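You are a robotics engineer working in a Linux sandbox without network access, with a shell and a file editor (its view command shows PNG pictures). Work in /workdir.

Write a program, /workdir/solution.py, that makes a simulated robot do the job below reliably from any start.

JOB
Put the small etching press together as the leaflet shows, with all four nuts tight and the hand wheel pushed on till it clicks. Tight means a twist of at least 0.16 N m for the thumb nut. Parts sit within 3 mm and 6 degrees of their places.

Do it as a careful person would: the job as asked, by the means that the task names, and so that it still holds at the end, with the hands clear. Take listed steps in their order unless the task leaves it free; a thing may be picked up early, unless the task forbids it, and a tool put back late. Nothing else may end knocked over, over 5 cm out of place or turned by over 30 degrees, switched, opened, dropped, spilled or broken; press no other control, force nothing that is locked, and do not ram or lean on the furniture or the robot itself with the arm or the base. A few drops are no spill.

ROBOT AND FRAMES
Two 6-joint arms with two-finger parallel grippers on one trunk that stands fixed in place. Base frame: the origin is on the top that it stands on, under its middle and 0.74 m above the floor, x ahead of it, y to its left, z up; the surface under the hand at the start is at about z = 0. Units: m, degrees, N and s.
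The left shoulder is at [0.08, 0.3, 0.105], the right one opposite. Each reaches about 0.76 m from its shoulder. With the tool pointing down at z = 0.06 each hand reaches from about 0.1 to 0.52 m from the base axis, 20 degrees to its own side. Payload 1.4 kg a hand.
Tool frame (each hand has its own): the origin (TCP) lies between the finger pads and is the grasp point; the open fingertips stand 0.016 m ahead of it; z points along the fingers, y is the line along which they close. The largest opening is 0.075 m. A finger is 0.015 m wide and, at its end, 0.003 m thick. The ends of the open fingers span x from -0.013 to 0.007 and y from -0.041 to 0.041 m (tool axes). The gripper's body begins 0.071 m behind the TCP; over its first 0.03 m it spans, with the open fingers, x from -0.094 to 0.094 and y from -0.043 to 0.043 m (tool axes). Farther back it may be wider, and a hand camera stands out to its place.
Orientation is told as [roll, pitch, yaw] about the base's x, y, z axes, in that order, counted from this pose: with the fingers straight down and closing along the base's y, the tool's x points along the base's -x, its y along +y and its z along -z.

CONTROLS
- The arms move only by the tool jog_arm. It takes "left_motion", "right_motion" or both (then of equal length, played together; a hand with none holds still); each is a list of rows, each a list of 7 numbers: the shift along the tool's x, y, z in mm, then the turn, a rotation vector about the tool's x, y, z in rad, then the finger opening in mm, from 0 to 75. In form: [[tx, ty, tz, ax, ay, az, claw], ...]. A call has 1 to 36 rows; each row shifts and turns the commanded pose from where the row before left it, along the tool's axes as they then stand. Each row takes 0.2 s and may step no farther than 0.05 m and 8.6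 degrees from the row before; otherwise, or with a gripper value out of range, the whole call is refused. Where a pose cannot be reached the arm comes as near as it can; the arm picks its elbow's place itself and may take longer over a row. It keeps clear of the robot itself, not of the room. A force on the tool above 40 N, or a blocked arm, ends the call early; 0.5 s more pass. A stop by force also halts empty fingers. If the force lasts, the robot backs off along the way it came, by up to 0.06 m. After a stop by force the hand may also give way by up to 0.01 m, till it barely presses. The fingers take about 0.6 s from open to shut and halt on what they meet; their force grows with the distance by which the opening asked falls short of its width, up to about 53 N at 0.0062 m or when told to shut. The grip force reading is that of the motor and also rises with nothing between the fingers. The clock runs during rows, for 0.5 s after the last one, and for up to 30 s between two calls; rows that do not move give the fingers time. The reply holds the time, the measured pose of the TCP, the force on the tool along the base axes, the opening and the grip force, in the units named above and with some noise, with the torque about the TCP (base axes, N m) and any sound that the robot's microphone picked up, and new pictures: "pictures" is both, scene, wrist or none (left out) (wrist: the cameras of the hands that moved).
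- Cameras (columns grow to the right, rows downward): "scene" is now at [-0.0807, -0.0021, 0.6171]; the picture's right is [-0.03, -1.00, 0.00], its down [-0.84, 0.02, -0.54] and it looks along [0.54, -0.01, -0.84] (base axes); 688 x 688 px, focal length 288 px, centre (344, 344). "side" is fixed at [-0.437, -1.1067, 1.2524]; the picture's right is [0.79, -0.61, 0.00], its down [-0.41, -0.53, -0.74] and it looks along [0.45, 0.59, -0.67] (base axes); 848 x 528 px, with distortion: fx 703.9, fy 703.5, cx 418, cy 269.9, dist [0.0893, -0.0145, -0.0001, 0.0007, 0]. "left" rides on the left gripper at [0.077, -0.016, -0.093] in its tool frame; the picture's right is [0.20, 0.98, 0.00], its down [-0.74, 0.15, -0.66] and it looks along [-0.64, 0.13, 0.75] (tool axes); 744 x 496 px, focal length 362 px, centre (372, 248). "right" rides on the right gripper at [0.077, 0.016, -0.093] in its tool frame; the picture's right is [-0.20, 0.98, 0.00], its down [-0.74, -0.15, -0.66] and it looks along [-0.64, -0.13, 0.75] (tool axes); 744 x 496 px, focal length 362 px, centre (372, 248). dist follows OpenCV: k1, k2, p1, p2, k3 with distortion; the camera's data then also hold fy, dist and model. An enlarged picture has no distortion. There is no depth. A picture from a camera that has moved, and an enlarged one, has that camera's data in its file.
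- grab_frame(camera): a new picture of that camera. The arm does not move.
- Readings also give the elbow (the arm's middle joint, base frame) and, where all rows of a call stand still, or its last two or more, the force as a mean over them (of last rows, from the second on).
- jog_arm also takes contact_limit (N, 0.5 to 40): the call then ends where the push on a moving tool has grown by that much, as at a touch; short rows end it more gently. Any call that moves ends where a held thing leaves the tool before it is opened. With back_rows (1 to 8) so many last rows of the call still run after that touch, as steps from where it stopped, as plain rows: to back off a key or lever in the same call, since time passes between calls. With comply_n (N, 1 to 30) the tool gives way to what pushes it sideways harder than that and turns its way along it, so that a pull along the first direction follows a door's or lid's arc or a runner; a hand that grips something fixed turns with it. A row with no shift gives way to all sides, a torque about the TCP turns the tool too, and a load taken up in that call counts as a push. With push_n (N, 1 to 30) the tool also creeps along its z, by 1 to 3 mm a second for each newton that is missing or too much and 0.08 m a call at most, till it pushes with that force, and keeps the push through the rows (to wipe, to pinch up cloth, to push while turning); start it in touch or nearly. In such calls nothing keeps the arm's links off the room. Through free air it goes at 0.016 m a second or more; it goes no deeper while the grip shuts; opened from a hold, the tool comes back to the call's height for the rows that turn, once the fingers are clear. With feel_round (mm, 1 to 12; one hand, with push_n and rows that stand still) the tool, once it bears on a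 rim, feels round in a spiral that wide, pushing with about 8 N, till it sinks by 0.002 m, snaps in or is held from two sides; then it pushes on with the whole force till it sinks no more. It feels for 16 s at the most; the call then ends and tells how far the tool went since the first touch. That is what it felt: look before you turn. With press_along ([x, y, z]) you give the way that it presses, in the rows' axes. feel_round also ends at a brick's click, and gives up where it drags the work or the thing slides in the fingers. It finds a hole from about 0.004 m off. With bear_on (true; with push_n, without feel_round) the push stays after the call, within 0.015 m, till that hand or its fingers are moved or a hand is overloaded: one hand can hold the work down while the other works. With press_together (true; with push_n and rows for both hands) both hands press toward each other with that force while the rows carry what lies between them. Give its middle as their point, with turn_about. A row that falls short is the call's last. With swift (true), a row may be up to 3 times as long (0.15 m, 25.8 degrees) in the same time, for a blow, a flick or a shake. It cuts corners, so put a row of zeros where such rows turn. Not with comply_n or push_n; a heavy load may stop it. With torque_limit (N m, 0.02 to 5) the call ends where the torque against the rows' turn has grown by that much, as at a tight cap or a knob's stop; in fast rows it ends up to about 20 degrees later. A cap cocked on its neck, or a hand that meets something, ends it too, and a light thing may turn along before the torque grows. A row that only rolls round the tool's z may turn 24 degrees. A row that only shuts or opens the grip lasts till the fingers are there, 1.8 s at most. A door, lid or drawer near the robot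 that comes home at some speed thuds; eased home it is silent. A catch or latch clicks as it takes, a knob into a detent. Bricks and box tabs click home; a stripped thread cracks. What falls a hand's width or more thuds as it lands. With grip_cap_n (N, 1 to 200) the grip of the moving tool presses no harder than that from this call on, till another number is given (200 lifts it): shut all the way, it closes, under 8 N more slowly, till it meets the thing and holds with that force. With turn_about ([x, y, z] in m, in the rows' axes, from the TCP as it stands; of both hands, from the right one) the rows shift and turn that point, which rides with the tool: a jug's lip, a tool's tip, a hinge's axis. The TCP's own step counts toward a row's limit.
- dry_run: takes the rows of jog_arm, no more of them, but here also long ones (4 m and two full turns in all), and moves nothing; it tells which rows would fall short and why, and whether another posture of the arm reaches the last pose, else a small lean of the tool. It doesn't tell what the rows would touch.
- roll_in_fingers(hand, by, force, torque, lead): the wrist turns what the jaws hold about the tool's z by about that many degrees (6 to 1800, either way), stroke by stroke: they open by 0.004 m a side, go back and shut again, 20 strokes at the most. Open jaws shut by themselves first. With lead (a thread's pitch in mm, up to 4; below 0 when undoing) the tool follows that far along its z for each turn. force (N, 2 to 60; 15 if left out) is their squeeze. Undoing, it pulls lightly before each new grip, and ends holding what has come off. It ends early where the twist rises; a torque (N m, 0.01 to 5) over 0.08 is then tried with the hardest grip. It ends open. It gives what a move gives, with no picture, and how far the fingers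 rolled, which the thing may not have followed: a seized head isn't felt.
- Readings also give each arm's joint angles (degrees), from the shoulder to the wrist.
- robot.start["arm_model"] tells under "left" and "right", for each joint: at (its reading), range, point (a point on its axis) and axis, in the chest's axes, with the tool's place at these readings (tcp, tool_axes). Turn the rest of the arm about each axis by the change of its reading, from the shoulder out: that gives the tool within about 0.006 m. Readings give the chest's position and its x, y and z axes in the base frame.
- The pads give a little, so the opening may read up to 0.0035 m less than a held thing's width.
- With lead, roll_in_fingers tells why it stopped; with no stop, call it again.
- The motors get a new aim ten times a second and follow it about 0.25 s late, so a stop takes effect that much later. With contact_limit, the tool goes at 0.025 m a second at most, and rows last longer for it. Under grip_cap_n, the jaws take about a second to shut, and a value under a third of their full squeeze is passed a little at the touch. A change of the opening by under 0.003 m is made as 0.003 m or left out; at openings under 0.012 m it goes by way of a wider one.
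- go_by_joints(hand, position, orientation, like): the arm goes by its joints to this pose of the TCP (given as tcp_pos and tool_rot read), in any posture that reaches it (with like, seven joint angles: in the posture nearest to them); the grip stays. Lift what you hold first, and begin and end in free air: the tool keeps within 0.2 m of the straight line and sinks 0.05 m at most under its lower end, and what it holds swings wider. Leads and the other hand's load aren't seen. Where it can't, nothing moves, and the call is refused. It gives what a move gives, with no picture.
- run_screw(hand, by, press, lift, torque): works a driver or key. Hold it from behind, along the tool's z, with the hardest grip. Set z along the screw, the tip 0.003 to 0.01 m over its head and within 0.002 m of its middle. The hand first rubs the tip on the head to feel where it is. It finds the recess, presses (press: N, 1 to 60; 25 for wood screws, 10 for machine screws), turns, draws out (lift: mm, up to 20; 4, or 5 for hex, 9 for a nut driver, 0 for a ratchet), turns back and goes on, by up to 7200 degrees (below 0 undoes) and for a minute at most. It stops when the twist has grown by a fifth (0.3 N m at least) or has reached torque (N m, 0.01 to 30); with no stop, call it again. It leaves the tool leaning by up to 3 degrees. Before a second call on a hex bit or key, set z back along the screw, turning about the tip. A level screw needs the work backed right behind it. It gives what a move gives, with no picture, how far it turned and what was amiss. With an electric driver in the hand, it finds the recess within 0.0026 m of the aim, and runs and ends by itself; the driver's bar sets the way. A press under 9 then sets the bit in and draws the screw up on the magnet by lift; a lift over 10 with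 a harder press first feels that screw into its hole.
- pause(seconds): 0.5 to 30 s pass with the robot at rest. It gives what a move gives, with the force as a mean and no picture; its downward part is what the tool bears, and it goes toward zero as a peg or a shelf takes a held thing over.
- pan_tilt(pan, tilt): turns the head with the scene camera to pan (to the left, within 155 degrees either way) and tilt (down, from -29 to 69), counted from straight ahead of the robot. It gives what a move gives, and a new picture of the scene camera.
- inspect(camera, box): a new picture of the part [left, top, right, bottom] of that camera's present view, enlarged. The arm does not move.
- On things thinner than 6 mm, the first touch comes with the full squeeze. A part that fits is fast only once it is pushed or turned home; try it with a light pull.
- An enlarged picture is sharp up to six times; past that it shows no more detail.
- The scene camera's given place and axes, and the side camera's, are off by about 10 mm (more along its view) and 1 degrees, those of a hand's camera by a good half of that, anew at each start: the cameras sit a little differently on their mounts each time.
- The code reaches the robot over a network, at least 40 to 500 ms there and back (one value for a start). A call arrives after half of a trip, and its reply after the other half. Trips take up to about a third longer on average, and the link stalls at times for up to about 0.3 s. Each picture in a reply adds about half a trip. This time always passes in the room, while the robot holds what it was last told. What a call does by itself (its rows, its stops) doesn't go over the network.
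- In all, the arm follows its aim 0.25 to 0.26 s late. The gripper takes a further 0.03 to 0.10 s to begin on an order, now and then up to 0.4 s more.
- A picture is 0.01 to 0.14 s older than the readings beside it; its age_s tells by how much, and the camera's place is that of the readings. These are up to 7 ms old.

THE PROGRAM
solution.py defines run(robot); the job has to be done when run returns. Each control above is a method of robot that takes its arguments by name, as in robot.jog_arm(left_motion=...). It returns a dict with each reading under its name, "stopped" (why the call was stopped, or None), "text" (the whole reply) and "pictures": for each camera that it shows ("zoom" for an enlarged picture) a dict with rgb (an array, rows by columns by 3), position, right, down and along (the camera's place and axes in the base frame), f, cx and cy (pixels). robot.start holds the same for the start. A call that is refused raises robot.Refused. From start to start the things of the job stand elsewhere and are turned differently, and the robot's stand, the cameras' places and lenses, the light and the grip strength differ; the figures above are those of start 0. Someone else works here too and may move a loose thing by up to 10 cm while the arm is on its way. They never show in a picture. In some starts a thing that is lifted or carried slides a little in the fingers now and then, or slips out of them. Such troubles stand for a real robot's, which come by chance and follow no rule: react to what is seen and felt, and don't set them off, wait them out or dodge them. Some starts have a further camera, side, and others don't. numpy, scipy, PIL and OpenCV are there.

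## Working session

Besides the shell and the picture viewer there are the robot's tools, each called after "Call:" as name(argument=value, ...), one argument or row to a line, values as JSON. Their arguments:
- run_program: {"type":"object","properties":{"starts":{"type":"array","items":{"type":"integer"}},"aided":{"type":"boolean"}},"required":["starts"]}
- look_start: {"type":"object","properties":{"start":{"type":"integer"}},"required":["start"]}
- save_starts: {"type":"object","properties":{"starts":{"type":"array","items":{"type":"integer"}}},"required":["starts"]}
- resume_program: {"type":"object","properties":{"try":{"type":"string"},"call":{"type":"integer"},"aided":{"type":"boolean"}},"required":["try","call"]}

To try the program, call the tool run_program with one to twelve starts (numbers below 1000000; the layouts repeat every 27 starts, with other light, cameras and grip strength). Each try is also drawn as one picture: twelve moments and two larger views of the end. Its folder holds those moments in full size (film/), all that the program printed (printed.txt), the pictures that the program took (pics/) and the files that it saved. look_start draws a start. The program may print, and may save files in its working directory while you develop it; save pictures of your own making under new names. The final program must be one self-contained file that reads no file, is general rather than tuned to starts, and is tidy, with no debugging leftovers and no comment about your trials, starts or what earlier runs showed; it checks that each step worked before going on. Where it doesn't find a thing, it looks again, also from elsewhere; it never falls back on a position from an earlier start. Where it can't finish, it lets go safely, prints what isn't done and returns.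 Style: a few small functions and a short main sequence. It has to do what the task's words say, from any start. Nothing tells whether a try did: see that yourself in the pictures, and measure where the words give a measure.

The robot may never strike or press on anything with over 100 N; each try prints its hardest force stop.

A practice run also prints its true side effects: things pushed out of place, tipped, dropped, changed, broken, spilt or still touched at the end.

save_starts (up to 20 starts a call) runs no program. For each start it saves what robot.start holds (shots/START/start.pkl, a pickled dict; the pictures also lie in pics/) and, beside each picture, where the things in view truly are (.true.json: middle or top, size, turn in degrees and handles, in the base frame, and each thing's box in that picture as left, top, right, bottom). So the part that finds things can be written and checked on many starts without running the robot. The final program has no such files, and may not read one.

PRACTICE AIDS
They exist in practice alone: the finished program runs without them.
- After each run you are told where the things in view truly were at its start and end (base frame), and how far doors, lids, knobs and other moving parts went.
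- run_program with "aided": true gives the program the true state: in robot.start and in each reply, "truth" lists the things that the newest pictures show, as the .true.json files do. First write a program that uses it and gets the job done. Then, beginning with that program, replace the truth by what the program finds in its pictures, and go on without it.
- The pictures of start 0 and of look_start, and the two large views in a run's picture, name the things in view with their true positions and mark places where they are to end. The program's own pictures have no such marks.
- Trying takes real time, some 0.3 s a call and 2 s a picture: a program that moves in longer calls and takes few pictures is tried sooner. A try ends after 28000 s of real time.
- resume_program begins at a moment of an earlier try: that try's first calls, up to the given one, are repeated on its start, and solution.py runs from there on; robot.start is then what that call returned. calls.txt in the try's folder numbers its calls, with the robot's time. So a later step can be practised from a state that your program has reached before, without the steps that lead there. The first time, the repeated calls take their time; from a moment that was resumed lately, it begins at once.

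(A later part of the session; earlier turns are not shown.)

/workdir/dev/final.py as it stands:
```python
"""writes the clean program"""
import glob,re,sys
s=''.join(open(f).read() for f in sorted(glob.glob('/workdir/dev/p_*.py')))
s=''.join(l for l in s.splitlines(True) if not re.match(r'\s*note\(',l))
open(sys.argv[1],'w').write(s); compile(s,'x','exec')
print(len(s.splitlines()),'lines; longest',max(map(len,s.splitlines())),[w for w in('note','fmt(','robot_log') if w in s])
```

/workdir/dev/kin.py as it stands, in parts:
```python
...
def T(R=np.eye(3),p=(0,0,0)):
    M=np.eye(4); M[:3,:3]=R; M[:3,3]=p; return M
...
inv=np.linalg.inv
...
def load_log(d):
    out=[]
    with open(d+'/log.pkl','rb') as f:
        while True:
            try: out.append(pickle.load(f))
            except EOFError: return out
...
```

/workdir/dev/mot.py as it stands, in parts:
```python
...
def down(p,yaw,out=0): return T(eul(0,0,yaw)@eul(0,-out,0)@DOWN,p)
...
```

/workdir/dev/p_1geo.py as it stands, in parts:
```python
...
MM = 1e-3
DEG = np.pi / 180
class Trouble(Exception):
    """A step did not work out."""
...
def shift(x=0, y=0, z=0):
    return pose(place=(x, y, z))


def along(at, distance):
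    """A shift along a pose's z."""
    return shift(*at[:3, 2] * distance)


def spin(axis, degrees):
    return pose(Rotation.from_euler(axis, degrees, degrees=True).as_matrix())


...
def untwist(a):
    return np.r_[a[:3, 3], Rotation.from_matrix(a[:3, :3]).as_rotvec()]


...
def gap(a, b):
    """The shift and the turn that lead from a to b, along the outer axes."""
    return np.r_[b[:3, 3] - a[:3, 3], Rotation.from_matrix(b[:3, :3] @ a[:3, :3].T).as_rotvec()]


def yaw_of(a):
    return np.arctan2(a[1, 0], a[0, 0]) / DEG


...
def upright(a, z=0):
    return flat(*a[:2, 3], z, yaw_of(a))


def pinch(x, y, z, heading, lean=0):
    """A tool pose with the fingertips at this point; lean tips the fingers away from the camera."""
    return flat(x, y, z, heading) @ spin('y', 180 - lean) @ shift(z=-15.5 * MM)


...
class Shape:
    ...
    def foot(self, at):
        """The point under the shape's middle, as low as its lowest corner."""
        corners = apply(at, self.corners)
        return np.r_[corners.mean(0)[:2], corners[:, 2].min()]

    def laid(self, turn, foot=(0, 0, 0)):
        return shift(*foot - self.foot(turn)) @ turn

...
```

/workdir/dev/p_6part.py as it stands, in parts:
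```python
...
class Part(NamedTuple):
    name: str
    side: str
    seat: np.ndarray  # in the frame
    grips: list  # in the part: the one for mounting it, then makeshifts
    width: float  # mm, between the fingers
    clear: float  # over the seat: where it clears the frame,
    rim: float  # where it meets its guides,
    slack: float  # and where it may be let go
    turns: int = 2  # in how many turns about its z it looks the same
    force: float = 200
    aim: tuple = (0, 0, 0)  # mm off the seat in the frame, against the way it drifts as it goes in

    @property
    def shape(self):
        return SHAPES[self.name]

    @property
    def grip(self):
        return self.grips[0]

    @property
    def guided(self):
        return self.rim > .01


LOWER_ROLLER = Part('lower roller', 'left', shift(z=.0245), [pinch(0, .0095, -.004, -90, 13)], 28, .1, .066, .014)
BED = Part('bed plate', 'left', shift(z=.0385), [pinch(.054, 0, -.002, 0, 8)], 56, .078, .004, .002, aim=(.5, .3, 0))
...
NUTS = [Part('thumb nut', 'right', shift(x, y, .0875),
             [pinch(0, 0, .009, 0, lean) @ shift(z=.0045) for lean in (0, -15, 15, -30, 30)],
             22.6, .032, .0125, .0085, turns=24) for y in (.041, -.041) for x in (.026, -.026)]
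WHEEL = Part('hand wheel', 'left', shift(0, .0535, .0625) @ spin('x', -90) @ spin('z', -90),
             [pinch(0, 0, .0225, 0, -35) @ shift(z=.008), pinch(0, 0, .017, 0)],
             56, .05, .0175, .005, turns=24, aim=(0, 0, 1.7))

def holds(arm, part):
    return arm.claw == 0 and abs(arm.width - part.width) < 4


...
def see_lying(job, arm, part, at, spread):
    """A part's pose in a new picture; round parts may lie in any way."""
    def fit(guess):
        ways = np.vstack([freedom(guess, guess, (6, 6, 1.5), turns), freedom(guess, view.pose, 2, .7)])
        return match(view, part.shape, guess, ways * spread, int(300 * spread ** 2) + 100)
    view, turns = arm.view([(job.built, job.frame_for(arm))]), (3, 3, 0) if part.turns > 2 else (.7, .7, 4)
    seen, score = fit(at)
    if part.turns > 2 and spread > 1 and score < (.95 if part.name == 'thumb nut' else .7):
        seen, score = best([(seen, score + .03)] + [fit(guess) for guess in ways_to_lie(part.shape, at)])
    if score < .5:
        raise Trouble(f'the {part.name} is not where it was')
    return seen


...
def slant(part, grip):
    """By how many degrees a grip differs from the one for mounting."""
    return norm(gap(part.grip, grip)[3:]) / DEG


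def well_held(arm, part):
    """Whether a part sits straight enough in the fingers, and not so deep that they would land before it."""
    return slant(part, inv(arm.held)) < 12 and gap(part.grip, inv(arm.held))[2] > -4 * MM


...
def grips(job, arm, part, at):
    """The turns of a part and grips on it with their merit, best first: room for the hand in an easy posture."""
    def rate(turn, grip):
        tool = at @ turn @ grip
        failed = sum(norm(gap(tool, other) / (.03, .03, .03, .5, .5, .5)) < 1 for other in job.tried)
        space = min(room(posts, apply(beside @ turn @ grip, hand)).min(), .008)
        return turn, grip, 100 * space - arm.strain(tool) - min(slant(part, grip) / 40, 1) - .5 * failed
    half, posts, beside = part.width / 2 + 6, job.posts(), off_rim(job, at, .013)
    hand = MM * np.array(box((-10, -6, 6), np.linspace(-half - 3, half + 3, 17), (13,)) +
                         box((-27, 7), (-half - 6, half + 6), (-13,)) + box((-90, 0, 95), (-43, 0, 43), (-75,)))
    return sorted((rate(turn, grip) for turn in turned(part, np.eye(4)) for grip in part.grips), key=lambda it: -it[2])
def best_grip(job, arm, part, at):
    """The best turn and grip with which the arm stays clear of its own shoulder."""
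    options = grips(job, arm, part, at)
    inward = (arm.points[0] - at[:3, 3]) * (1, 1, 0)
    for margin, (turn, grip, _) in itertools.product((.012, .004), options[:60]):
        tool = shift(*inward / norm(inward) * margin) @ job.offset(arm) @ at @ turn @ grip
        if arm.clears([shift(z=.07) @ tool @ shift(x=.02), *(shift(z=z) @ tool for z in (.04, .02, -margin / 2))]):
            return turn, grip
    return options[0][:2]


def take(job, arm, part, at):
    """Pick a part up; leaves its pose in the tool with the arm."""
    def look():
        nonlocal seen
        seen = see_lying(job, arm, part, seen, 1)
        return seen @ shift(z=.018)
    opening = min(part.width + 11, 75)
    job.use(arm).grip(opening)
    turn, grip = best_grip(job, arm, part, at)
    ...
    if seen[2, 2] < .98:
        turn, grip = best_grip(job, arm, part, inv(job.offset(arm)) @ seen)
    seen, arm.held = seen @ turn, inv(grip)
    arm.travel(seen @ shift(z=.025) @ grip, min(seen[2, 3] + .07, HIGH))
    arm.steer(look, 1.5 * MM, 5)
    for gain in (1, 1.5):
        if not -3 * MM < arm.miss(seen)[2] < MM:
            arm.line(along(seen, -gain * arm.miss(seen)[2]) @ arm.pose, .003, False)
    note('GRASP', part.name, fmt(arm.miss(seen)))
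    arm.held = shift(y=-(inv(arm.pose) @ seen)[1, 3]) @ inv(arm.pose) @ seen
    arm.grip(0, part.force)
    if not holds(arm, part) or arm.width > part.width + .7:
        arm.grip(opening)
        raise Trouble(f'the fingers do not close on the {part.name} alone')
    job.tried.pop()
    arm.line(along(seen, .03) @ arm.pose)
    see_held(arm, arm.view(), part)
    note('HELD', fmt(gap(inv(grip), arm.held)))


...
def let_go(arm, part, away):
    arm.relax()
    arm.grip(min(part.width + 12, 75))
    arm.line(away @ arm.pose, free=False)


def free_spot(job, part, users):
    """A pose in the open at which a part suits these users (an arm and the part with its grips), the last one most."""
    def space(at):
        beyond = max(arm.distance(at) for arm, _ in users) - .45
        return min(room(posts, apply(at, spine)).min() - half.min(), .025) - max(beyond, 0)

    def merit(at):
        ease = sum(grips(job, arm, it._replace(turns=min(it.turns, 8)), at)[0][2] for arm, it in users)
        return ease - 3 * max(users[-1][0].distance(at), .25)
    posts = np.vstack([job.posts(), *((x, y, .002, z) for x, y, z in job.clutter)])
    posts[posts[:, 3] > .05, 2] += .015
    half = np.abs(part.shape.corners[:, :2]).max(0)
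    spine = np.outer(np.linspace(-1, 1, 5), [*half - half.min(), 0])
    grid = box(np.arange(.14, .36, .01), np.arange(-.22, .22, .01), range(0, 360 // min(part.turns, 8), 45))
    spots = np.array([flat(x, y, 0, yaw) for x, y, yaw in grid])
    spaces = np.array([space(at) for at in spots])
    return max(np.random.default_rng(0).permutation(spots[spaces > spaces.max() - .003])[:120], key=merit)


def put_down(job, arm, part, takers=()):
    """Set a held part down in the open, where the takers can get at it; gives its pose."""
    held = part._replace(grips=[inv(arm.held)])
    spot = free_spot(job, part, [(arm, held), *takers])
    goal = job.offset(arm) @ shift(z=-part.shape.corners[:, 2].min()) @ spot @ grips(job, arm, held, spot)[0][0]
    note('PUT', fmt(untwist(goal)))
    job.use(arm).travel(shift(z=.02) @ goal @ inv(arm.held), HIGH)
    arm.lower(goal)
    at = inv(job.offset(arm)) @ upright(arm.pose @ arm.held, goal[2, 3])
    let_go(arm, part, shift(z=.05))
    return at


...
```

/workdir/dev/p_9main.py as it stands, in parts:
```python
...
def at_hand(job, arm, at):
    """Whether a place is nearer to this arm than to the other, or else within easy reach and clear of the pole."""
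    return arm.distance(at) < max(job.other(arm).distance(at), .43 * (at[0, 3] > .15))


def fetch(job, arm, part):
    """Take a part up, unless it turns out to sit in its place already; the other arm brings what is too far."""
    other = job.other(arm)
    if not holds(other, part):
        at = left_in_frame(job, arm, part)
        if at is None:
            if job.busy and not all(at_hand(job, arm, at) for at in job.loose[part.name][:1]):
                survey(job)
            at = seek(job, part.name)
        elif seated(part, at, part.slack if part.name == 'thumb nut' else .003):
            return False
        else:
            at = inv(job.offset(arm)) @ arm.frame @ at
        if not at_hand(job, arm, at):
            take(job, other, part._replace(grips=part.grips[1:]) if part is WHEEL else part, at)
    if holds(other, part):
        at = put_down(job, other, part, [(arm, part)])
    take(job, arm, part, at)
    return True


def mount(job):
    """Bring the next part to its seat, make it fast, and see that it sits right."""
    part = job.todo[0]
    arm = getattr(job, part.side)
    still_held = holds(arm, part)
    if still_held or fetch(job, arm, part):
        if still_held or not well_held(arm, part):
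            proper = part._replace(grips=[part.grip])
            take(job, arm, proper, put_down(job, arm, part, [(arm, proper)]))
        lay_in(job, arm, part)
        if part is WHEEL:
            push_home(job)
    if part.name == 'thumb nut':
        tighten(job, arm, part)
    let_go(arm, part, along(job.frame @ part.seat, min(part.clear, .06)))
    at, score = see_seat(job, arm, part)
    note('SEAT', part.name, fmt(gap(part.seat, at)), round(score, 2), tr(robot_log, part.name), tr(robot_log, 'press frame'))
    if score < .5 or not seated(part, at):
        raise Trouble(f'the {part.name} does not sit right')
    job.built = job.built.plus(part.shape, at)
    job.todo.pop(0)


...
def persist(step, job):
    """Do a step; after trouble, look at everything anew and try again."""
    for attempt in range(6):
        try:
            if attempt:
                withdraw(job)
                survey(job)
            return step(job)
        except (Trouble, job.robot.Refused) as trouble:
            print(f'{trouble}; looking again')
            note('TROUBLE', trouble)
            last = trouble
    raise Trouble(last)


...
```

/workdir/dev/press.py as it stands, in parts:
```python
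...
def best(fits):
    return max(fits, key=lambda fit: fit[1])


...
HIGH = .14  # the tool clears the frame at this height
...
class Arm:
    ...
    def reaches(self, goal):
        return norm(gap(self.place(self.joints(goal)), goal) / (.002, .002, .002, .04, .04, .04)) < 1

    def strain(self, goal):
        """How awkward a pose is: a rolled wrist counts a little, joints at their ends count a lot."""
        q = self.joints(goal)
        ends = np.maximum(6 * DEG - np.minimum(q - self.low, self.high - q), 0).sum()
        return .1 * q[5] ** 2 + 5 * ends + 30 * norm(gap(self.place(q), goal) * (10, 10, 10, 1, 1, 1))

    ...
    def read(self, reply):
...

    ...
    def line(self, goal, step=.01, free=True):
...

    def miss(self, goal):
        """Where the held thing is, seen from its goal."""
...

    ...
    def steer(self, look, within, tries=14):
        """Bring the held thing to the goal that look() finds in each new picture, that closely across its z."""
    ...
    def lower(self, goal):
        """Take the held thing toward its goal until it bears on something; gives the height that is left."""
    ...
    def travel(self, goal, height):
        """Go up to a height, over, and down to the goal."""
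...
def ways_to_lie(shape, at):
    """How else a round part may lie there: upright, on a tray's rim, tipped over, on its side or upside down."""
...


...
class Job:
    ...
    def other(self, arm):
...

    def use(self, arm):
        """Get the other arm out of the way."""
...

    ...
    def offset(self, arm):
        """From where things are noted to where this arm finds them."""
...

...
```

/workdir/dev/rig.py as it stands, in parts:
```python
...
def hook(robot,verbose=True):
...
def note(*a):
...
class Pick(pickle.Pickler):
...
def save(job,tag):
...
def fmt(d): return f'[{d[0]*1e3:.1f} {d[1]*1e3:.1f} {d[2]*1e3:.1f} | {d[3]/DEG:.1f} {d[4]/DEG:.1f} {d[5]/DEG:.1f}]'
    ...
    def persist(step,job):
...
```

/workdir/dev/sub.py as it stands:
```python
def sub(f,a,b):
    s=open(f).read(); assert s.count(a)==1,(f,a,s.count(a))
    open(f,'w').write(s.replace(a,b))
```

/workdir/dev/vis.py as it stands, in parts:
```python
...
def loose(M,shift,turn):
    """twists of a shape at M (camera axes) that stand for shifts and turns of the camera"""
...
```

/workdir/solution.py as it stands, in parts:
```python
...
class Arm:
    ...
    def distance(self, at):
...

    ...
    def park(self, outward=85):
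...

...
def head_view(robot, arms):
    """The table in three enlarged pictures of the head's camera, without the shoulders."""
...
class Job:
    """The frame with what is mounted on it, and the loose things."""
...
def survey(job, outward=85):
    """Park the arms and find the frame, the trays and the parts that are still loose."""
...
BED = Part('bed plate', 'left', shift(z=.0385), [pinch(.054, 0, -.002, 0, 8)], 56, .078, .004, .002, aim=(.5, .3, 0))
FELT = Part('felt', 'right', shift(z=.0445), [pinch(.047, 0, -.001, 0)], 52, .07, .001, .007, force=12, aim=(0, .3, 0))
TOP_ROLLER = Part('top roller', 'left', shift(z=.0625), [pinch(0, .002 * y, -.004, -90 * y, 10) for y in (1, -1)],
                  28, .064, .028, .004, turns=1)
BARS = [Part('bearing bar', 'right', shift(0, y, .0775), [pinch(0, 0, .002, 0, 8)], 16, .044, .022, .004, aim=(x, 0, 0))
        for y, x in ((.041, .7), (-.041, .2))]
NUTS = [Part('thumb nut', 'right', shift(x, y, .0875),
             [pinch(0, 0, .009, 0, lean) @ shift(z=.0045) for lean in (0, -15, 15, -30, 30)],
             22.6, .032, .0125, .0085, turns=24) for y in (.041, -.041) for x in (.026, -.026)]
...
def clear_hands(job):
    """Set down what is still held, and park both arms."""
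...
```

View /tmp/m.png

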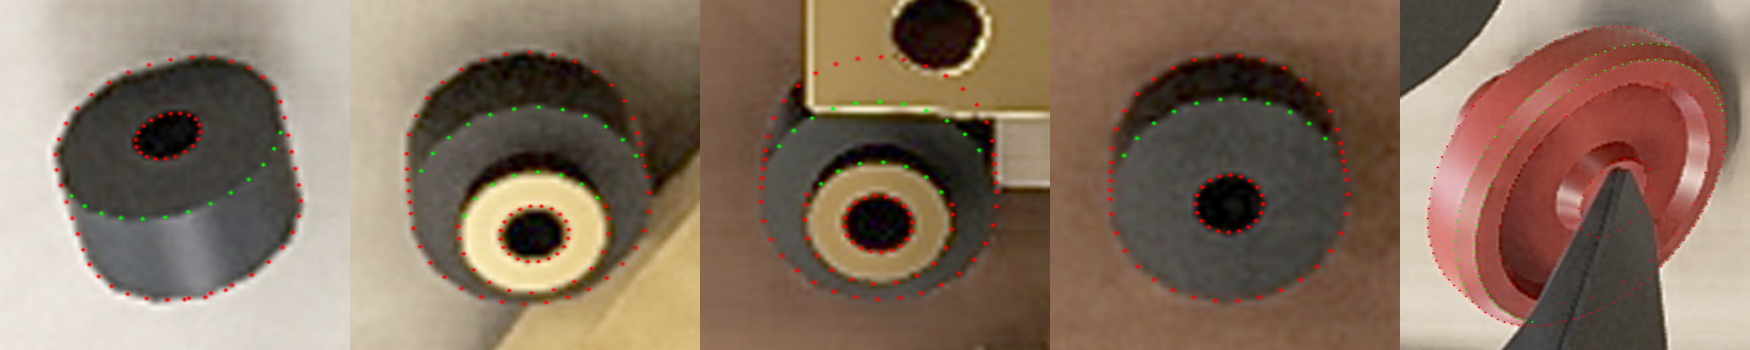

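```bash
cd /workdir/dev; python3 - <<'E'
from sub import sub
f='p_6part.py'
sub(f,"""    if part.turns > 2 and spread > 1 and score < (.95 if part.name == 'thumb nut' else .7):
        seen, score = best([(seen, score + .03)] + [fit(guess) for guess in ways_to_lie(part.shape, at)])
""","""    if part.turns > 2 and spread > 1 and score < .95:
        seen, score = best([(seen, score + .03)] + [fit(guess) for guess in ways_to_lie(part.shape, at)])
        seen = seen @ spin('z', yaw_of(inv(seen) @ at))
""")
sub(f,"""LOWER_ROLLER = Part(""",'''def across(height, depth, leans):
    """Grips across a round part, at these angles to its axis; the steep ones are for a part that has tipped over."""
    return [pinch(0, 0, height, 0, lean) @ shift(z=depth) for lean in leans]


LOWER_ROLLER = Part(''')
sub(f,"""             [pinch(0, 0, .009, 0, lean) @ shift(z=.0045) for lean in (0, -15, 15, -30, 30)],
""","""             across(.009, .0045, (0, -15, 15, -30, 30, -57, 57)) + across(.0065, .003, (-143, 143)),
""")
sub(f,"""             [pinch(0, 0, .0225, 0, -35) @ shift(z=.008), pinch(0, 0, .017, 0)],
""","""             across(.0225, .008, [-35]) + across(.0225, .0055, (0, -15, 15, 35, -57, 57)) + across(.021, .003, (-143, 143)),
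""")
sub(f,'''    @property
    def guided(self):
''','''    @property
    def properly(self):
        """The same part without the makeshift grips, but for those that set it upright."""
        return self._replace(grips=[self.grip] + [grip for grip in self.grips if grip[2, 2] > -.7])

    @property
    def guided(self):
''')
sub(f,"""        tool = at @ turn @ grip
        failed = sum(""","""        tool = at @ turn @ grip
        askew = (max(10 * tool[2, 2] + 7.9, 0) + max(8 * abs(tool[2, 1]) - 1.2, 0)) * (part.turns > 2)
        if askew > .8:  # the hand or a fingertip would meet the table
            return turn, grip, -np.inf
        failed = sum(""")
sub(f,"100 * space - arm.strain(tool) - min(slant(part, grip) / 40, 1) - .5 * failed","100 * space - askew - arm.strain(tool) - min(slant(part, grip) / 40, 1) - .5 * failed")
sub(f,"""    options = grips(job, arm, part, at)
""","""    options = [option for option in grips(job, arm, part, at) if option[2] > -np.inf]
""")
sub(f,"""            return turn, grip
    return options[0][:2]
""","""            return turn, grip
    job.tried += [at] * 2
    raise Trouble(f'the {arm.side} hand does not get at the {part.name}')
""")
s=open(f).read(); a=s.index('def take('); b=s.index("    note('GRASP'")
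s=s[:a]+'''def size_up(job, arm, part, at):
    """Hover over a part till it is clear how it lies; gives its pose, turned to suit, and the grip for it."""
    for _ in range(4):
        turn, grip = best_grip(job, arm, part, at)
        job.tried.append(at @ turn @ grip)
        at = job.offset(arm) @ at
        arm.travel(shift(z=.07) @ at @ turn @ grip @ shift(x=.02), HIGH)
        seen = see_lying(job, arm, part, at, 2.5)
        note('SIZE', part.name, fmt(untwist(seen)), 'tilt', round(np.arccos(min(seen[2, 2], 1)) / DEG), 'slant', round(slant(part, grip)))
        if seen[:3, 2] @ at[:3, 2] > .98:
            return seen @ turn, grip
        at = inv(job.offset(arm)) @ seen
        job.tried.pop()
    raise Trouble(f'it is not clear how the {part.name} lies')


def way_up(at):
    """The turn about a part's y, along which the fingers close, that brings its z nearest to straight up."""
    return spin('y', np.arctan2(at[2, 0], at[2, 2]) / DEG)


def take(job, arm, part, at):
    """Pick a part up; leaves its pose in the tool with the arm."""
    def look():
        nonlocal seen
        seen = see_lying(job, arm, part, seen, 1)
        return seen @ up @ shift(z=.018)
    opening = min(part.width + 11, 75)
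    job.use(arm).grip(opening)
    seen, grip = size_up(job, arm, part, at)
    up = way_up(seen)
    arm.held = inv(grip) @ up
    arm.travel(along(seen @ up, .025) @ seen @ grip, min(seen[2, 3] + .07, HIGH))
    arm.steer(look, 1.5 * MM, 5)
    for gain in (1, 1.5):
        height = arm.miss(seen @ up)[2]
        if not -3 * MM < height < MM:
            arm.line(along(seen @ up, -gain * height) @ arm.pose, .003, False)
'''+s[b:]
open(f,'w').write(s)
sub(f,"fmt(arm.miss(seen)))","fmt(arm.miss(seen @ up)))")
sub(f,"arm.line(along(seen, .03) @ arm.pose)","arm.line(along(seen @ up, .03) @ arm.pose)")
sub(f,"def free_spot(job, part, users):","def free_spot(job, part, rest, users):")
sub(f,"""8)), at)[0][2] for arm, it in users)""","""8)), at @ rest)[0][2] for arm, it in users)""")
sub(f,"""[:120], key=merit)
""",'''[:120], key=merit) @ rest


def resting(arm, part):
    """How a held part can be left: upright, or on its side if it is held upside down.

    Where the hand cannot lean that far, the part counts as held less steeply and falls the rest of the way.
    """
    lean = np.arctan2(-arm.held[0, 2], -arm.held[2, 2]) / DEG
    tip = 90 * np.sign(lean) * (abs(lean) > 100)
    most = 47 if tip and part.name == 'hand wheel' else 37
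    fall = lean - tip - np.clip(lean - tip, -most, most)
    arm.held = shift(z=.011) @ spin('y', -fall) @ shift(z=-.011) @ arm.held
    return part.shape.laid(spin('y', tip))
''')
s=open(f).read(); a=s.index('    held = part._replace(grips=[inv(arm.held)])'); b=s.index("    let_go(arm, part, shift(z=.05))")
s=s[:a]+'''    rest = resting(arm, part)
    held = part._replace(grips=[inv(arm.held)], turns=part.turns if rest[2, 2] > .5 else 1)
    spot = free_spot(job, held, rest, [(arm, held), *takers])
    goal, up = job.offset(arm) @ spot @ grips(job, arm, held, spot)[0][0], way_up(rest)
    note('PUT', fmt(untwist(goal)))
    job.use(arm).travel(shift(z=.02) @ goal @ inv(arm.held), HIGH)
    arm.held = arm.held @ up
    arm.lower(goal @ up)
    at = inv(job.offset(arm)) @ upright(arm.pose @ arm.held, goal[2, 3]) @ inv(up)
'''+s[b:]
open(f,'w').write(s)
f='p_9main.py'
sub(f,'''def fetch(job, arm, part):
''','''def fetcher(job, arm, part, at):
    """The arm that takes a part from where it lies. After two failures there, the other has a turn if it reaches."""
    first, second = (arm, job.other(arm)) if at_hand(job, arm, at) else (job.other(arm), arm)
    failures = sum(norm(gap(at, tool)[:2]) < .07 for tool in job.tried)
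    return second if failures % 4 > 1 and grips(job, second, part, at)[0][2] > -2 else first


def fetch(job, arm, part):
''')
sub(f,"""        if not at_hand(job, arm, at):
            take(job, other, part._replace(grips=part.grips[1:]) if part is WHEEL else part, at)
    if holds(other, part):
        at = put_down(job, other, part, [(arm, part)])
    take(job, arm, part, at)
    return True
""",'''        if fetcher(job, arm, part, at) is other:
            take(job, other, part._replace(grips=[*part.grips[1:], part.grip]) if part is WHEEL else part, at)
    if holds(other, part):
        at = put_down(job, other, part, [(arm, part.properly)])
    take(job, arm, part, at)
    return True


def regrip(job, arm, part, doubtful):
    """Set a part down and take it anew until it sits right in the fingers, which also turns a tipped one up."""
    for _ in range(4):
        if well_held(arm, part) and not doubtful:
            return
        take(job, arm, part.properly, put_down(job, arm, part, [(arm, part.properly)]))
        doubtful = False
    raise Trouble(f'the {part.name} does not come straight into the fingers')
''')
sub(f,"""        if still_held or not well_held(arm, part):
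            proper = part._replace(grips=[part.grip])
            take(job, arm, proper, put_down(job, arm, part, [(arm, proper)]))
""","""        regrip(job, arm, part, still_held)
""")
sub(f,"""    job.todo.pop(0)
""","""    job.todo, job.tried = job.todo[1:], []
""")
sub(f,"for attempt in range(6):","for attempt in range(8):")
E
python3 build.py; python3 final.py /tmp/x.py; cat pl1.py | head -40; cat kin.py | sed -n 40,100p
```

```text
1496 lines; longest 124 ['note']
from ov import *
import time
class Rb:
    def __init__(s,run): L=load_log(rundir(run)); s.start=dict(L[0][3]); s.n=0
P.note=lambda *a:None; P.fmt=fmt
for run in sys.argv[1:]:
    n=int([l for l in open(rundir(run)+'/notes.txt') if 'SURVEY' in l][0].split()[0])
    top,_=table_of(run,n); job=Job(Rb(run),[LOWER_ROLLER, BED, FELT, TOP_ROLLER, *BARS, *NUTS, WHEEL])
    for arm in job.arms:
        for piece in (drum([(45, 0), (45, 150)]), box((-35, 35), (-100, 100), (0,))): top.cover(MM * np.array(piece) + arm.points[0] * (1, 1, 0))
    find_frame(job,top); job.trays=top.trays(); job.loose=top.parts([p.name for p in job.todo]); job.clutter=[p for t in job.trays for p in top.clutter(t)]
    st=frame_station(job); out=[]; f0=job.frame; cnt=[len(v) for v in job.loose.values()]
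    for k in range(5):
        m=gap(job.frame,st)
        if norm(m[:2])<.018 and abs(m[5])<7*DEG: break
        route=frame_route(job,st); arm,grip,part=best_hold(job,route); out.append(f'{arm.side[0]}{len(part)}/{len(route)}')
        if len(part)<2: break
        job.frame=job.noted=part[-1]
    share_out(job); t0=time.time()
    job.clutter=[p for p in job.clutter if min(norm(apply(inv(a),p)[:2]/(.033,.04)) if n=='felt' else 9 for n,v in job.loose.items() for a in v)>1]
    job.loose={'hand wheel':job.loose['hand wheel']}
    nut=job.todo[6]; ns=free_spot(job,nut,[(job.right,nut._replace(grips=[nut.grip])),(job.left,nut)]) if nut.side=='left' else None
    job.loose={}
    users=[(job.right,WHEEL._replace(grips=WHEEL.grips[1:])),(job.left,WHEEL)]; ws=free_spot(job,WHEEL,users); g=grips(job,job.left,WHEEL,ws)[0]
    print(run,cnt,(f0[:2,3]*1e3).round(),round(yaw_of(f0)),'->',(st[:2,3]*1e3).round(),out,nut.side,'nut',ns is not None and (ns[:2,3]*1e3).round(),'wheel',(ws[:2,3]*1e3).round(),round(slant(WHEEL,g[1])),round(g[2],2),round(time.time()-t0))
class Log:
    def __init__(s,robot):
        s.r=robot; s.start=robot.start; s.Refused=robot.Refused; s.f=open('log.pkl','wb'); s.n=0; s.put('start',{},robot.start)
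    def put(s,name,kw,r):
        os.makedirs('im',exist_ok=True)
        for k,v in r.get('pictures',{}).items(): cv2.imwrite(f'im/{s.n:04d}_{k}.jpg',v['rgb'][...,::-1],[cv2.IMWRITE_JPEG_QUALITY,96,cv2.IMWRITE_JPEG_SAMPLING_FACTOR,cv2.IMWRITE_JPEG_SAMPLING_FACTOR_444])
        r=dict(r); r['pictures']={k:{a:b for a,b in v.items() if a!='rgb'} for k,v in r.get('pictures',{}).items()}
        pickle.dump((s.n,name,kw,r),s.f); s.f.flush()
        if r.get('truth'): s.truth=r['truth']
    def __getattr__(s,name):
        def f(**kw):
            r=getattr(s.r,name)(**kw); s.n+=1; s.put(name,kw,r); return r
        return f
def load_log(d):
    out=[]
    with open(d+'/log.pkl','rb') as f:
        while True:
            try: out.append(pickle.load(f))
            except EOFError: return out
class Raw:
    """open-loop command tracking for experiments"""
    def __init__(s,robot,h):
        s.r=robot; s.h=h; s.K=Kin(pickle.load(open('/workdir/shots/0/start.pkl','rb')),h); s.cmd=read_pose(robot.start,h); s.claw=75; s.last=robot.start
    def rows(s,G,step=0.02,ang=0.1):
        D=inv(s.cmd)@G; v=lg(D[:3,:3]); n=int(max(1,np.ceil(max(np.linalg.norm(D[:3,3])/step,np.linalg.norm(v)/ang))))
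        out=[]; P=np.eye(4)
        for i in range(1,n+1):
            N=T(rv(v*i/n),D[:3,3]*i/n); d=inv(P)@N; P=N
            out.append([float(x) for x in np.r_[d[:3,3]*1e3,lg(d[:3,:3]),s.claw]])
        s.cmd=G.copy(); return out
    def go(s,G,step=0.02,ang=0.1,**kw):
        rows=s.rows(G,step,ang)
        for i in range(0,len(rows),36):
            s.last=s.r.jog_arm(**{s.h+'_motion':rows[i:i+36]},**kw)
            if s.last['stopped']: print('STOP',s.last['stopped']); break
        return s.last
    def grip(s,w,**kw):
        s.claw=w; s.last=s.r.jog_arm(**{s.h+'_motion':[[0,0,0,0,0,0,w]]},**kw); return s.last
    def show(s,tag=''):
        r=s.last;h=s.h; print(tag,r[h+'_tcp_pos'],r[h+'_tool_rot'],r[h+'_ft_force'],r[h+'_width'],r[h+'_grasp_force'],r['stopped'] or '')
def rundir(run):
    a,_,b=str(run).partition('.'); return glob.glob(f'/workdir/runs/{int(a):03d}_start{b or "*"}')[0]
def shots(run):
    """call number -> picture dict (file, cam, reply, truth) for a logged run"""
    d=rundir(run); L=load_log(d); out={}; last=L[0][3]
    for n,name,kw,r in L[1:]:
        if 'left_tcp_pos' in r: last=r
        for k,p in sorted(r['pictures'].items()):
            out[n]=dict(p,file=f'{d}/im/{n:04d}_{k}.jpg',cam=kw.get('camera',k),reply=last,truth=r.get('truth'))
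    return out
def rgb(p): return cv2.imread(p['file'])[...,::-1].copy()
```

```bash
cd /workdir/dev; python3 - <<'E'
from kin import *
import glob,os
for d in sorted(glob.glob('/workdir/runs/03[047]_*')):
    L=load_log(d); run=[]; out=[]
    for n,name,kw,r in L:
        if name=='dry_run': run.append('fall short' in r['text'])
        elif run:
            if any(run): out.append((n,len(run),'ALL' if run[-1] else ''))
            run=[]
    if out: print(os.path.basename(d),out)
E
cat > flip1.py <<'E'
"""dev: tips parts over on purpose, then lets the program set them upright"""
import sys; sys.path.insert(0,'/workdir/dev')
from rig import *
def state(job,name,tag):
    for a in job.arms: a.park()
    job.busy=None; head_view(job.robot,job.arms); T={}
    for n,_,_,r in load_log('.')[-3:]:
        for t in r.get('truth') or []:
            if t['name']==name: T[tuple(t['centre'])]=t['tilt']
    note('TRUE',tag,name,T); print(tag,T)
def dump(job,arm,part,at,how):
    mid=.009 if part.name=='thumb nut' else .0225; foot=part.shape.foot(at)
    take(job,arm,part._replace(grips=across(mid,.004,(-36,36))),at)
    over=shift(z=mid)@spin('y',180)@shift(z=-mid)
    if how=='tip':
        goal=max((part.shape.laid(spin('z',t)@spin('y',50*np.sign(-arm.held[0,2])),foot) for t in range(0,360,30)),key=lambda g:-arm.strain(g@inv(arm.held)))
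    else:
        arm.held=arm.held@over; side=put_down(job,arm,part)@over
        if how=='side': return
        take(job,arm,part._replace(grips=across(mid,.004,(-123,123))),side)
        goal=max((part.shape.laid(spin('z',t)@spin('y',160*np.sign(-arm.held[0,2])),foot) for t in range(0,360,30)),key=lambda g:-arm.strain(g@inv(arm.held)))
    arm.travel(shift(z=.004)@job.offset(arm)@goal@inv(arm.held),HIGH); let_go(arm,part,shift(z=.05))
def right_it(job):
    part=job.todo[0]; arm=getattr(job,part.side); still=holds(arm,part)
    if still or fetch(job,arm,part): regrip(job,arm,part,still)
    print('  held',fmt(gap(inv(part.grip),arm.held)),'call',job.robot.n)
def run(robot):
    robot=hook(robot); job=Job(robot,[WHEEL,*NUTS,LOWER_ROLLER, BED, FELT, TOP_ROLLER, *BARS]); k=int(os.getcwd().split('start')[1])%2
    persist(wake,job); persist(place_frame,job); save(job,'placed'); rest=job.todo[5:]
    for part,how in [[(NUTS[0],'flip'),(WHEEL,'tip'),(NUTS[0],'side')],[(WHEEL,'flip'),(NUTS[0],'flip')]][k]:
        job.todo=([WHEEL,*NUTS] if part is WHEEL else [*NUTS,WHEEL])+rest
        try:
            survey(job); places=job.loose[part.name]; at=places.pop(int(np.argmin([abs(job.right.distance(a)-.28) for a in places])))
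            dump(job,job.right,part,at,how); state(job,part.name,'dumped '+how); survey(job); places=job.loose[part.name]
            true=[t for _,_,_,r in load_log('.')[-3:] for t in r.get('truth') or [] if t['name']==part.name and t['tilt']>10]
            if true: places.sort(key=lambda a:norm(a[:2,3]-true[0]['centre'][:2]))
            print('  noted',[(a[:2,3]*1e3).round().tolist() for a in places]); job.tried=[]
            persist(right_it,job); arm=getattr(job,part.side)
            put_down(job,arm,part); state(job,part.name,'after')
        except Trouble as e: print('FAILED',e); clear_hands(job)
E
cp flip1.py ../solution.py
```

```text
030_start59 [(808, 15, '')]
```

Call:
run_program(
  starts=[0,1],
  aided=true,
)

```text
start 0: the program ran to its end; ended at 1141 s after 549 calls; force stops 0; side effects: none; picture: runs/039_start0/film.png
truly, at the start (base frame, m): press frame middle [0.338, 0.038, 0.05], turned -142.0 degrees; lower roller middle [0.325, 0.25, 0.019], turned -93.0 degrees; bed plate middle [0.449, 0.314, 0.016], turned -93.0 degrees; felt pad middle [0.295, -0.19, 0.015], turned -90.0 degrees; top roller middle [0.32, 0.325, 0.019], turned -93.0 degrees; bearing bar middle [0.375, -0.17, 0.016], turned -90.0 degrees; bearing bar middle [0.44, -0.17, 0.016], turned -90.0 degrees; thumb nut middle [0.475, -0.396, 0.007], turned -137.0 degrees; thumb nut middle [0.355, -0.453, 0.007], turned 162.0 degrees; thumb nut middle [0.466, -0.269, 0.012], turned -141.0 degrees; thumb nut middle [0.4, -0.367, 0.009], turned 139.0 degrees; hand wheel middle [0.259, -0.312, 0.02], turned -92.0 degrees; roller tray middle [0.374, 0.318, 0.007], turned -93.0 degrees; fittings tray middle [0.365, -0.23, 0.008], turned -90.0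 degrees; yellow t-shirt middle [0.603, -0.371, 0.032], its own corners (two of the hem, then the upper outer ends) [[0.524, -0.375, 0.001], [0.596, -0.367, 0.001], [0.652, -0.469, 0.001], [0.548, -0.294, 0.001]], the middle of its top edge [0.687, -0.393, 0.005], 21% lying open; fern print tea towel middle [0.614, 0.472, 0.029], its own corners [[0.506, 0.504, 0.001], [0.582, 0.408, 0.001], [0.649, 0.411, 0.001], [0.599, 0.562, 0.001]], 22% lying open
truly, at the end (base frame, m): press frame middle [0.213, -0.025, 0.05], turned 178.0 degrees; lower roller middle [0.325, 0.25, 0.019], turned -93.0 degrees; bed plate middle [0.449, 0.314, 0.016], turned -93.0 degrees; felt pad middle [0.296, -0.187, 0.015], turned -90.0 degrees; top roller middle [0.32, 0.325, 0.019], turned -93.0 degrees; bearing bar middle [0.376, -0.17, 0.016], turned -90.0 degrees; bearing bar middle [0.441, -0.17, 0.016], turned -90.0 degrees; thumb nut middle [0.475, -0.396, 0.007], turned -137.0 degrees; thumb nut middle [0.204, -0.21, 0.007], turned 69.0 degrees; thumb nut middle [0.201, -0.167, 0.007], turned -141.0 degrees; thumb nut middle [0.403, -0.369, 0.009], turned 137.0 degrees; hand wheel middle [0.171, 0.172, 0.015], turned -136.0 degrees; roller tray middle [0.374, 0.318, 0.007], turned -93.0 degrees; gift tray middle [0.325, -0.37, -0.185], turned -90.0 degrees
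== placed: call 71 clock 138.7
dumped flip {}
  noted [[467.0, -276.0], [469.0, -399.0], [394.0, -369.0], [334.0, -446.0]]
  held [-0.9 0.1 0.6 | -0.6 0.1 0.1] call 161
after {}
dumped tip {}
  noted [[238.0, -314.0]]
  held [0.3 0.2 -0.8 | -0.1 0.2 -0.1] call 286
after {}
dumped side {(0.475, -0.396, 0.007): 0, (0.144, -0.151, 0.011): 90, (0.204, -0.168, 0.007): 0, (0.4, -0.367, 0.009): 29}
  noted [[141.0, -153.0], [201.0, -170.0], [394.0, -368.0], [469.0, -399.0]]
the right arm was stopped (out of reach); looking again
the right arm was stopped (out of reach); looking again
the right arm was stopped (out of reach); looking again
the right arm was stopped (out of reach); looking again
the right arm was stopped (out of reach); looking again
the right arm was stopped (out of reach); looking again
the right arm was stopped (out of reach); looking again
the right arm was stopped (out of reach); looking again
FAILED the right arm was stopped (out of reach)

start 1: the program ran to its end; ended at 342 s after 200 calls; force stops 0; side effects: none; picture: runs/039_start1/film.png
truly, at the start (base frame, m): press frame middle [0.375, 0.021, 0.05], turned -160.0 degrees; lower roller middle [0.327, 0.2, 0.019], turned -87.0 degrees; bed plate middle [0.444, 0.276, 0.016], turned -87.0 degrees; felt pad middle [0.295, -0.24, 0.015], turned -90.0 degrees; top roller middle [0.314, 0.275, 0.019], turned -87.0 degrees; bearing bar middle [0.375, -0.22, 0.016], turned -90.0 degrees; bearing bar middle [0.44, -0.22, 0.016], turned -90.0 degrees; thumb nut middle [0.319, -0.504, 0.007], turned 127.0 degrees; thumb nut middle [0.367, -0.446, 0.007], turned -96.0 degrees; thumb nut middle [0.394, -0.352, 0.012], turned 70.0 degrees; thumb nut middle [0.411, -0.307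, 0.012], turned -94.0 degrees; hand wheel middle [0.303, -0.384, 0.02], turned -105.0 degrees; roller tray middle [0.369, 0.272, 0.007], turned -87.0 degrees; fittings tray middle [0.365, -0.28, 0.008], turned -90.0 degrees; yellow t-shirt middle [0.603, -0.421, 0.032], its own corners (two of the hem, then the upper outer ends) [[0.524, -0.425, 0.001], [0.596, -0.417, 0.001], [0.652, -0.519, 0.001], [0.548, -0.344, 0.001]], the middle of its top edge [0.687, -0.443, 0.005], 21% lying open; fern print tea towel middle [0.614, 0.422, 0.029], its own corners [[0.506, 0.454, 0.001], [0.582, 0.358, 0.001], [0.649, 0.361, 0.001], [0.599, 0.512, 0.001]], 22% lying open
truly, at the end (base frame, m): press frame middle [0.196, -0.026, 0.05], turned 177.0 degrees; lower roller middle [0.327, 0.2, 0.019], turned -87.0 degrees; bed plate middle [0.444, 0.276, 0.016], turned -87.0 degrees; felt pad middle [0.295, -0.24, 0.015], turned -90.0 degrees; top roller middle [0.314, 0.275, 0.019], turned -87.0 degrees; bearing bar middle [0.375, -0.22, 0.016], turned -90.0 degrees; bearing bar middle [0.44, -0.22, 0.016], turned -90.0 degrees; thumb nut middle [0.213, -0.226, 0.011], turned -178.0 degrees; thumb nut middle [0.367, -0.446, 0.007], turned -96.0 degrees; thumb nut middle [0.394, -0.352, 0.012], turned 70.0 degrees; thumb nut middle [0.411, -0.307, 0.012], turned -94.0 degrees; hand wheel middle [0.213, -0.158, 0.017], turned -22.0 degrees; roller tray middle [0.369, 0.272, 0.007], turned -87.0 degrees; fittings tray middle [0.365, -0.28, 0.008], turned -90.0 degrees
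== placed: call 96 clock 154.7
FAILED the right hand does not get at the hand wheel
FAILED the right arm was stopped (stopped in row 4 (right hand): the arm was blocked; the commanded pose is now the measured one)
```

```bash
cd /workdir/dev; for r in 0 1; do echo == $r; grep -E "^[0-9]+ (SIZE|GRASP|HELD|PUT|LOWER|TROUBLE|TRUE)" ../runs/039_start$r/notes.txt | cut -c1-130 | head -75; done
```

```text
== 0
82 SIZE thumb nut [342.2 -456.5 -2.5 | 0.3 1.3 0.0] tilt 1 slant 0
92 GRASP thumb nut [-0.4 0.5 0.8 | -0.4 -0.3 -0.2]
95 HELD [-1.5 0.2 0.6 | -0.2 -0.4 -0.3]
95 PUT [181.8 -152.3 11.3 | 0.0 90.0 0.0]
99 LOWER [0.6 0.1 7.7 | -0.7 0.2 0.2]
100 LOWER [1.2 -0.1 2.3 | -0.5 -0.1 -0.1]
101 LOWER [1.5 -0.2 2.3 | -0.1 -0.4 -0.1]
112 SIZE thumb nut [192.9 -158.0 7.6 | 2.0 -88.7 2.3] tilt 89 slant 0
123 GRASP thumb nut [-0.4 0.6 3.9 | -0.3 -0.3 0.2]
126 HELD [-3.2 0.2 3.8 | -0.6 0.3 0.1]
141 TRUE dumped flip thumb nut {}
152 SIZE thumb nut [458.2 -278.6 2.8 | -0.9 -0.0 0.0] tilt 1 slant 0
158 GRASP thumb nut [-0.2 0.6 0.2 | -0.7 0.1 0.1]
161 HELD [-0.9 0.1 0.6 | -0.6 0.1 0.1]
161 PUT [198.2 -172.3 0.0 | 0.0 0.0 0.0]
165 LOWER [-0.4 -1.2 7.5 | 0.1 0.3 -0.6]
166 LOWER [0.3 -1.7 -1.5 | -0.5 0.1 -0.4]
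167 LOWER [0.2 -1.7 -1.5 | -0.3 0.1 0.0]
179 TRUE after thumb nut {}
190 SIZE hand wheel [248.8 -320.5 7.4 | -1.6 1.8 -0.0] tilt 2 slant 0
196 GRASP hand wheel [-0.2 -0.7 0.7 | -0.4 -0.4 0.3]
199 HELD [-0.1 0.3 0.5 | -0.6 1.2 -0.0]
214 TRUE dumped tip hand wheel {}
225 SIZE hand wheel [252.2 -316.8 14.3 | -1.2 -60.1 0.7] tilt 60 slant 0
242 SIZE hand wheel [252.4 -315.7 14.2 | -1.2 -60.2 0.7] tilt 60 slant 57
248 GRASP hand wheel [-2.1 1.1 -1.0 | 0.0 0.3 -0.2]
251 HELD [-1.7 0.1 -0.3 | -0.0 0.3 -0.2]
251 PUT [138.2 137.7 0.0 | 0.0 0.0 -15.0]
255 LOWER [0.8 1.2 11.9 | 0.1 -0.3 -0.2]
256 LOWER [-0.3 1.5 4.1 | 0.5 -0.2 -0.0]
257 LOWER [-2.5 2.2 4.4 | 0.6 0.6 -0.1]
271 SIZE hand wheel [146.9 141.1 -1.1 | 1.4 2.4 -15.0] tilt 3 slant 0
283 GRASP hand wheel [-0.7 0.5 -0.3 | 0.2 0.2 -0.1]
286 HELD [0.3 0.2 -0.8 | -0.1 0.2 -0.1]
286 PUT [170.0 170.0 0.0 | 0.0 0.0 -45.0]
290 LOWER [-0.9 -0.8 6.7 | 0.3 0.2 -0.0]
291 LOWER [-1.8 -1.0 1.7 | -0.1 0.5 -0.3]
292 LOWER [-2.2 -1.2 1.6 | -0.1 0.6 -0.3]
304 TRUE after hand wheel {}
315 SIZE thumb nut [330.3 -451.4 -5.0 | 0.9 1.3 0.0] tilt 2 slant 0
330 GRASP thumb nut [1.1 0.4 3.0 | 0.3 0.3 0.1]
333 HELD [-0.9 0.1 3.6 | 0.1 -0.6 0.3]
333 PUT [142.7 -156.8 11.3 | -100.8 41.8 100.8]
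338 LOWER [-0.7 -1.4 7.5 | 0.2 -0.1 -0.3]
339 LOWER [-0.6 -1.3 1.1 | -0.1 -0.1 -0.6]
340 LOWER [-0.5 -1.4 0.9 | -0.1 -0.2 -0.5]
353 TRUE dumped side thumb nut {(0.475, -0.396, 0.007): 0, (0.144, -0.151, 0.011): 90, (0.204, -0.168, 0.007): 0, (0.4, -0.367, 0.
365 SIZE thumb nut [144.5 -162.7 9.6 | -86.0 -34.5 35.1] tilt 91 slant 0
372 SIZE thumb nut [146.1 -163.0 11.9 | -86.2 -34.3 34.8] tilt 91 slant 57
386 GRASP thumb nut [-1.5 2.7 -0.3 | -3.2 7.1 5.3]
389 HELD [-0.9 -0.6 -0.3 | 0.6 -6.8 6.0]
389 PUT [148.2 -172.3 0.0 | 0.0 0.0 135.0]
393 TROUBLE the right arm was stopped (out of reach)
409 PUT [148.2 -172.3 0.0 | 0.0 0.0 135.0]
412 TROUBLE the right arm was stopped (out of reach)
428 PUT [148.2 -172.3 0.0 | 0.0 0.0 135.0]
431 TROUBLE the right arm was stopped (out of reach)
447 PUT [148.2 -172.3 0.0 | 0.0 0.0 135.0]
450 TROUBLE the right arm was stopped (out of reach)
466 PUT [148.2 -172.3 0.0 | 0.0 0.0 135.0]
469 TROUBLE the right arm was stopped (out of reach)
485 PUT [148.2 -172.3 0.0 | 0.0 0.0 135.0]
488 TROUBLE the right arm was stopped (out of reach)
504 PUT [148.2 -172.3 0.0 | 0.0 0.0 135.0]
507 TROUBLE the right arm was stopped (out of reach)
523 PUT [148.2 -172.3 0.0 | 0.0 0.0 135.0]
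526 TROUBLE the right arm was stopped (out of reach)
535 PUT [198.2 -222.3 0.0 | 0.0 0.0 90.0]
539 LOWER [-0.8 1.9 10.4 | 0.4 0.4 0.2]
540 LOWER [-1.7 1.4 6.0 | 0.3 0.7 0.3]
541 LOWER [-3.0 -0.8 4.9 | -0.2 1.3 0.7]
== 1
107 SIZE hand wheel [312.7 -384.8 5.0 | 0.4 0.6 0.0] tilt 1 slant 0
113 GRASP hand wheel [-1.0 -1.2 0.1 | 0.4 -0.5 0.2]
116 HELD [-0.4 -0.2 -0.4 | 0.3 0.7 0.4]
116 PUT [184.2 -162.2 28.0 | 0.0 90.0 0.0]
120 LOWER [-0.4 -0.4 5.4 | -1.1 0.2 0.2]
121 LOWER [1.5 0.1 0.1 | -0.6 -0.1 -0.1]
122 LOWER [1.4 2.7 0.3 | 1.0 -0.5 -0.1]
133 SIZE hand wheel [234.4 -160.7 7.0 | 4.5 -47.8 10.2] tilt 48 slant 0
154 SIZE thumb nut [329.7 -508.0 3.0 | -0.2 2.2 -0.1] tilt 2 slant 0
163 GRASP thumb nut [-0.5 1.0 3.7 | 0.4 -0.6 -0.3]
166 HELD [-3.6 -0.0 2.4 | 0.5 -0.4 0.0]
166 PUT [222.1 -238.6 11.3 | -69.3 69.3 69.3]
170 LOWER [3.3 0.3 7.0 | 0.2 -0.1 0.7]
171 LOWER [2.6 0.3 0.5 | 0.5 -0.6 0.3]
172 LOWER [3.0 0.3 0.6 | 0.5 -0.8 0.1]
183 SIZE thumb nut [227.7 -223.9 8.6 | 69.7 -66.7 72.4] tilt 88 slant 0
```

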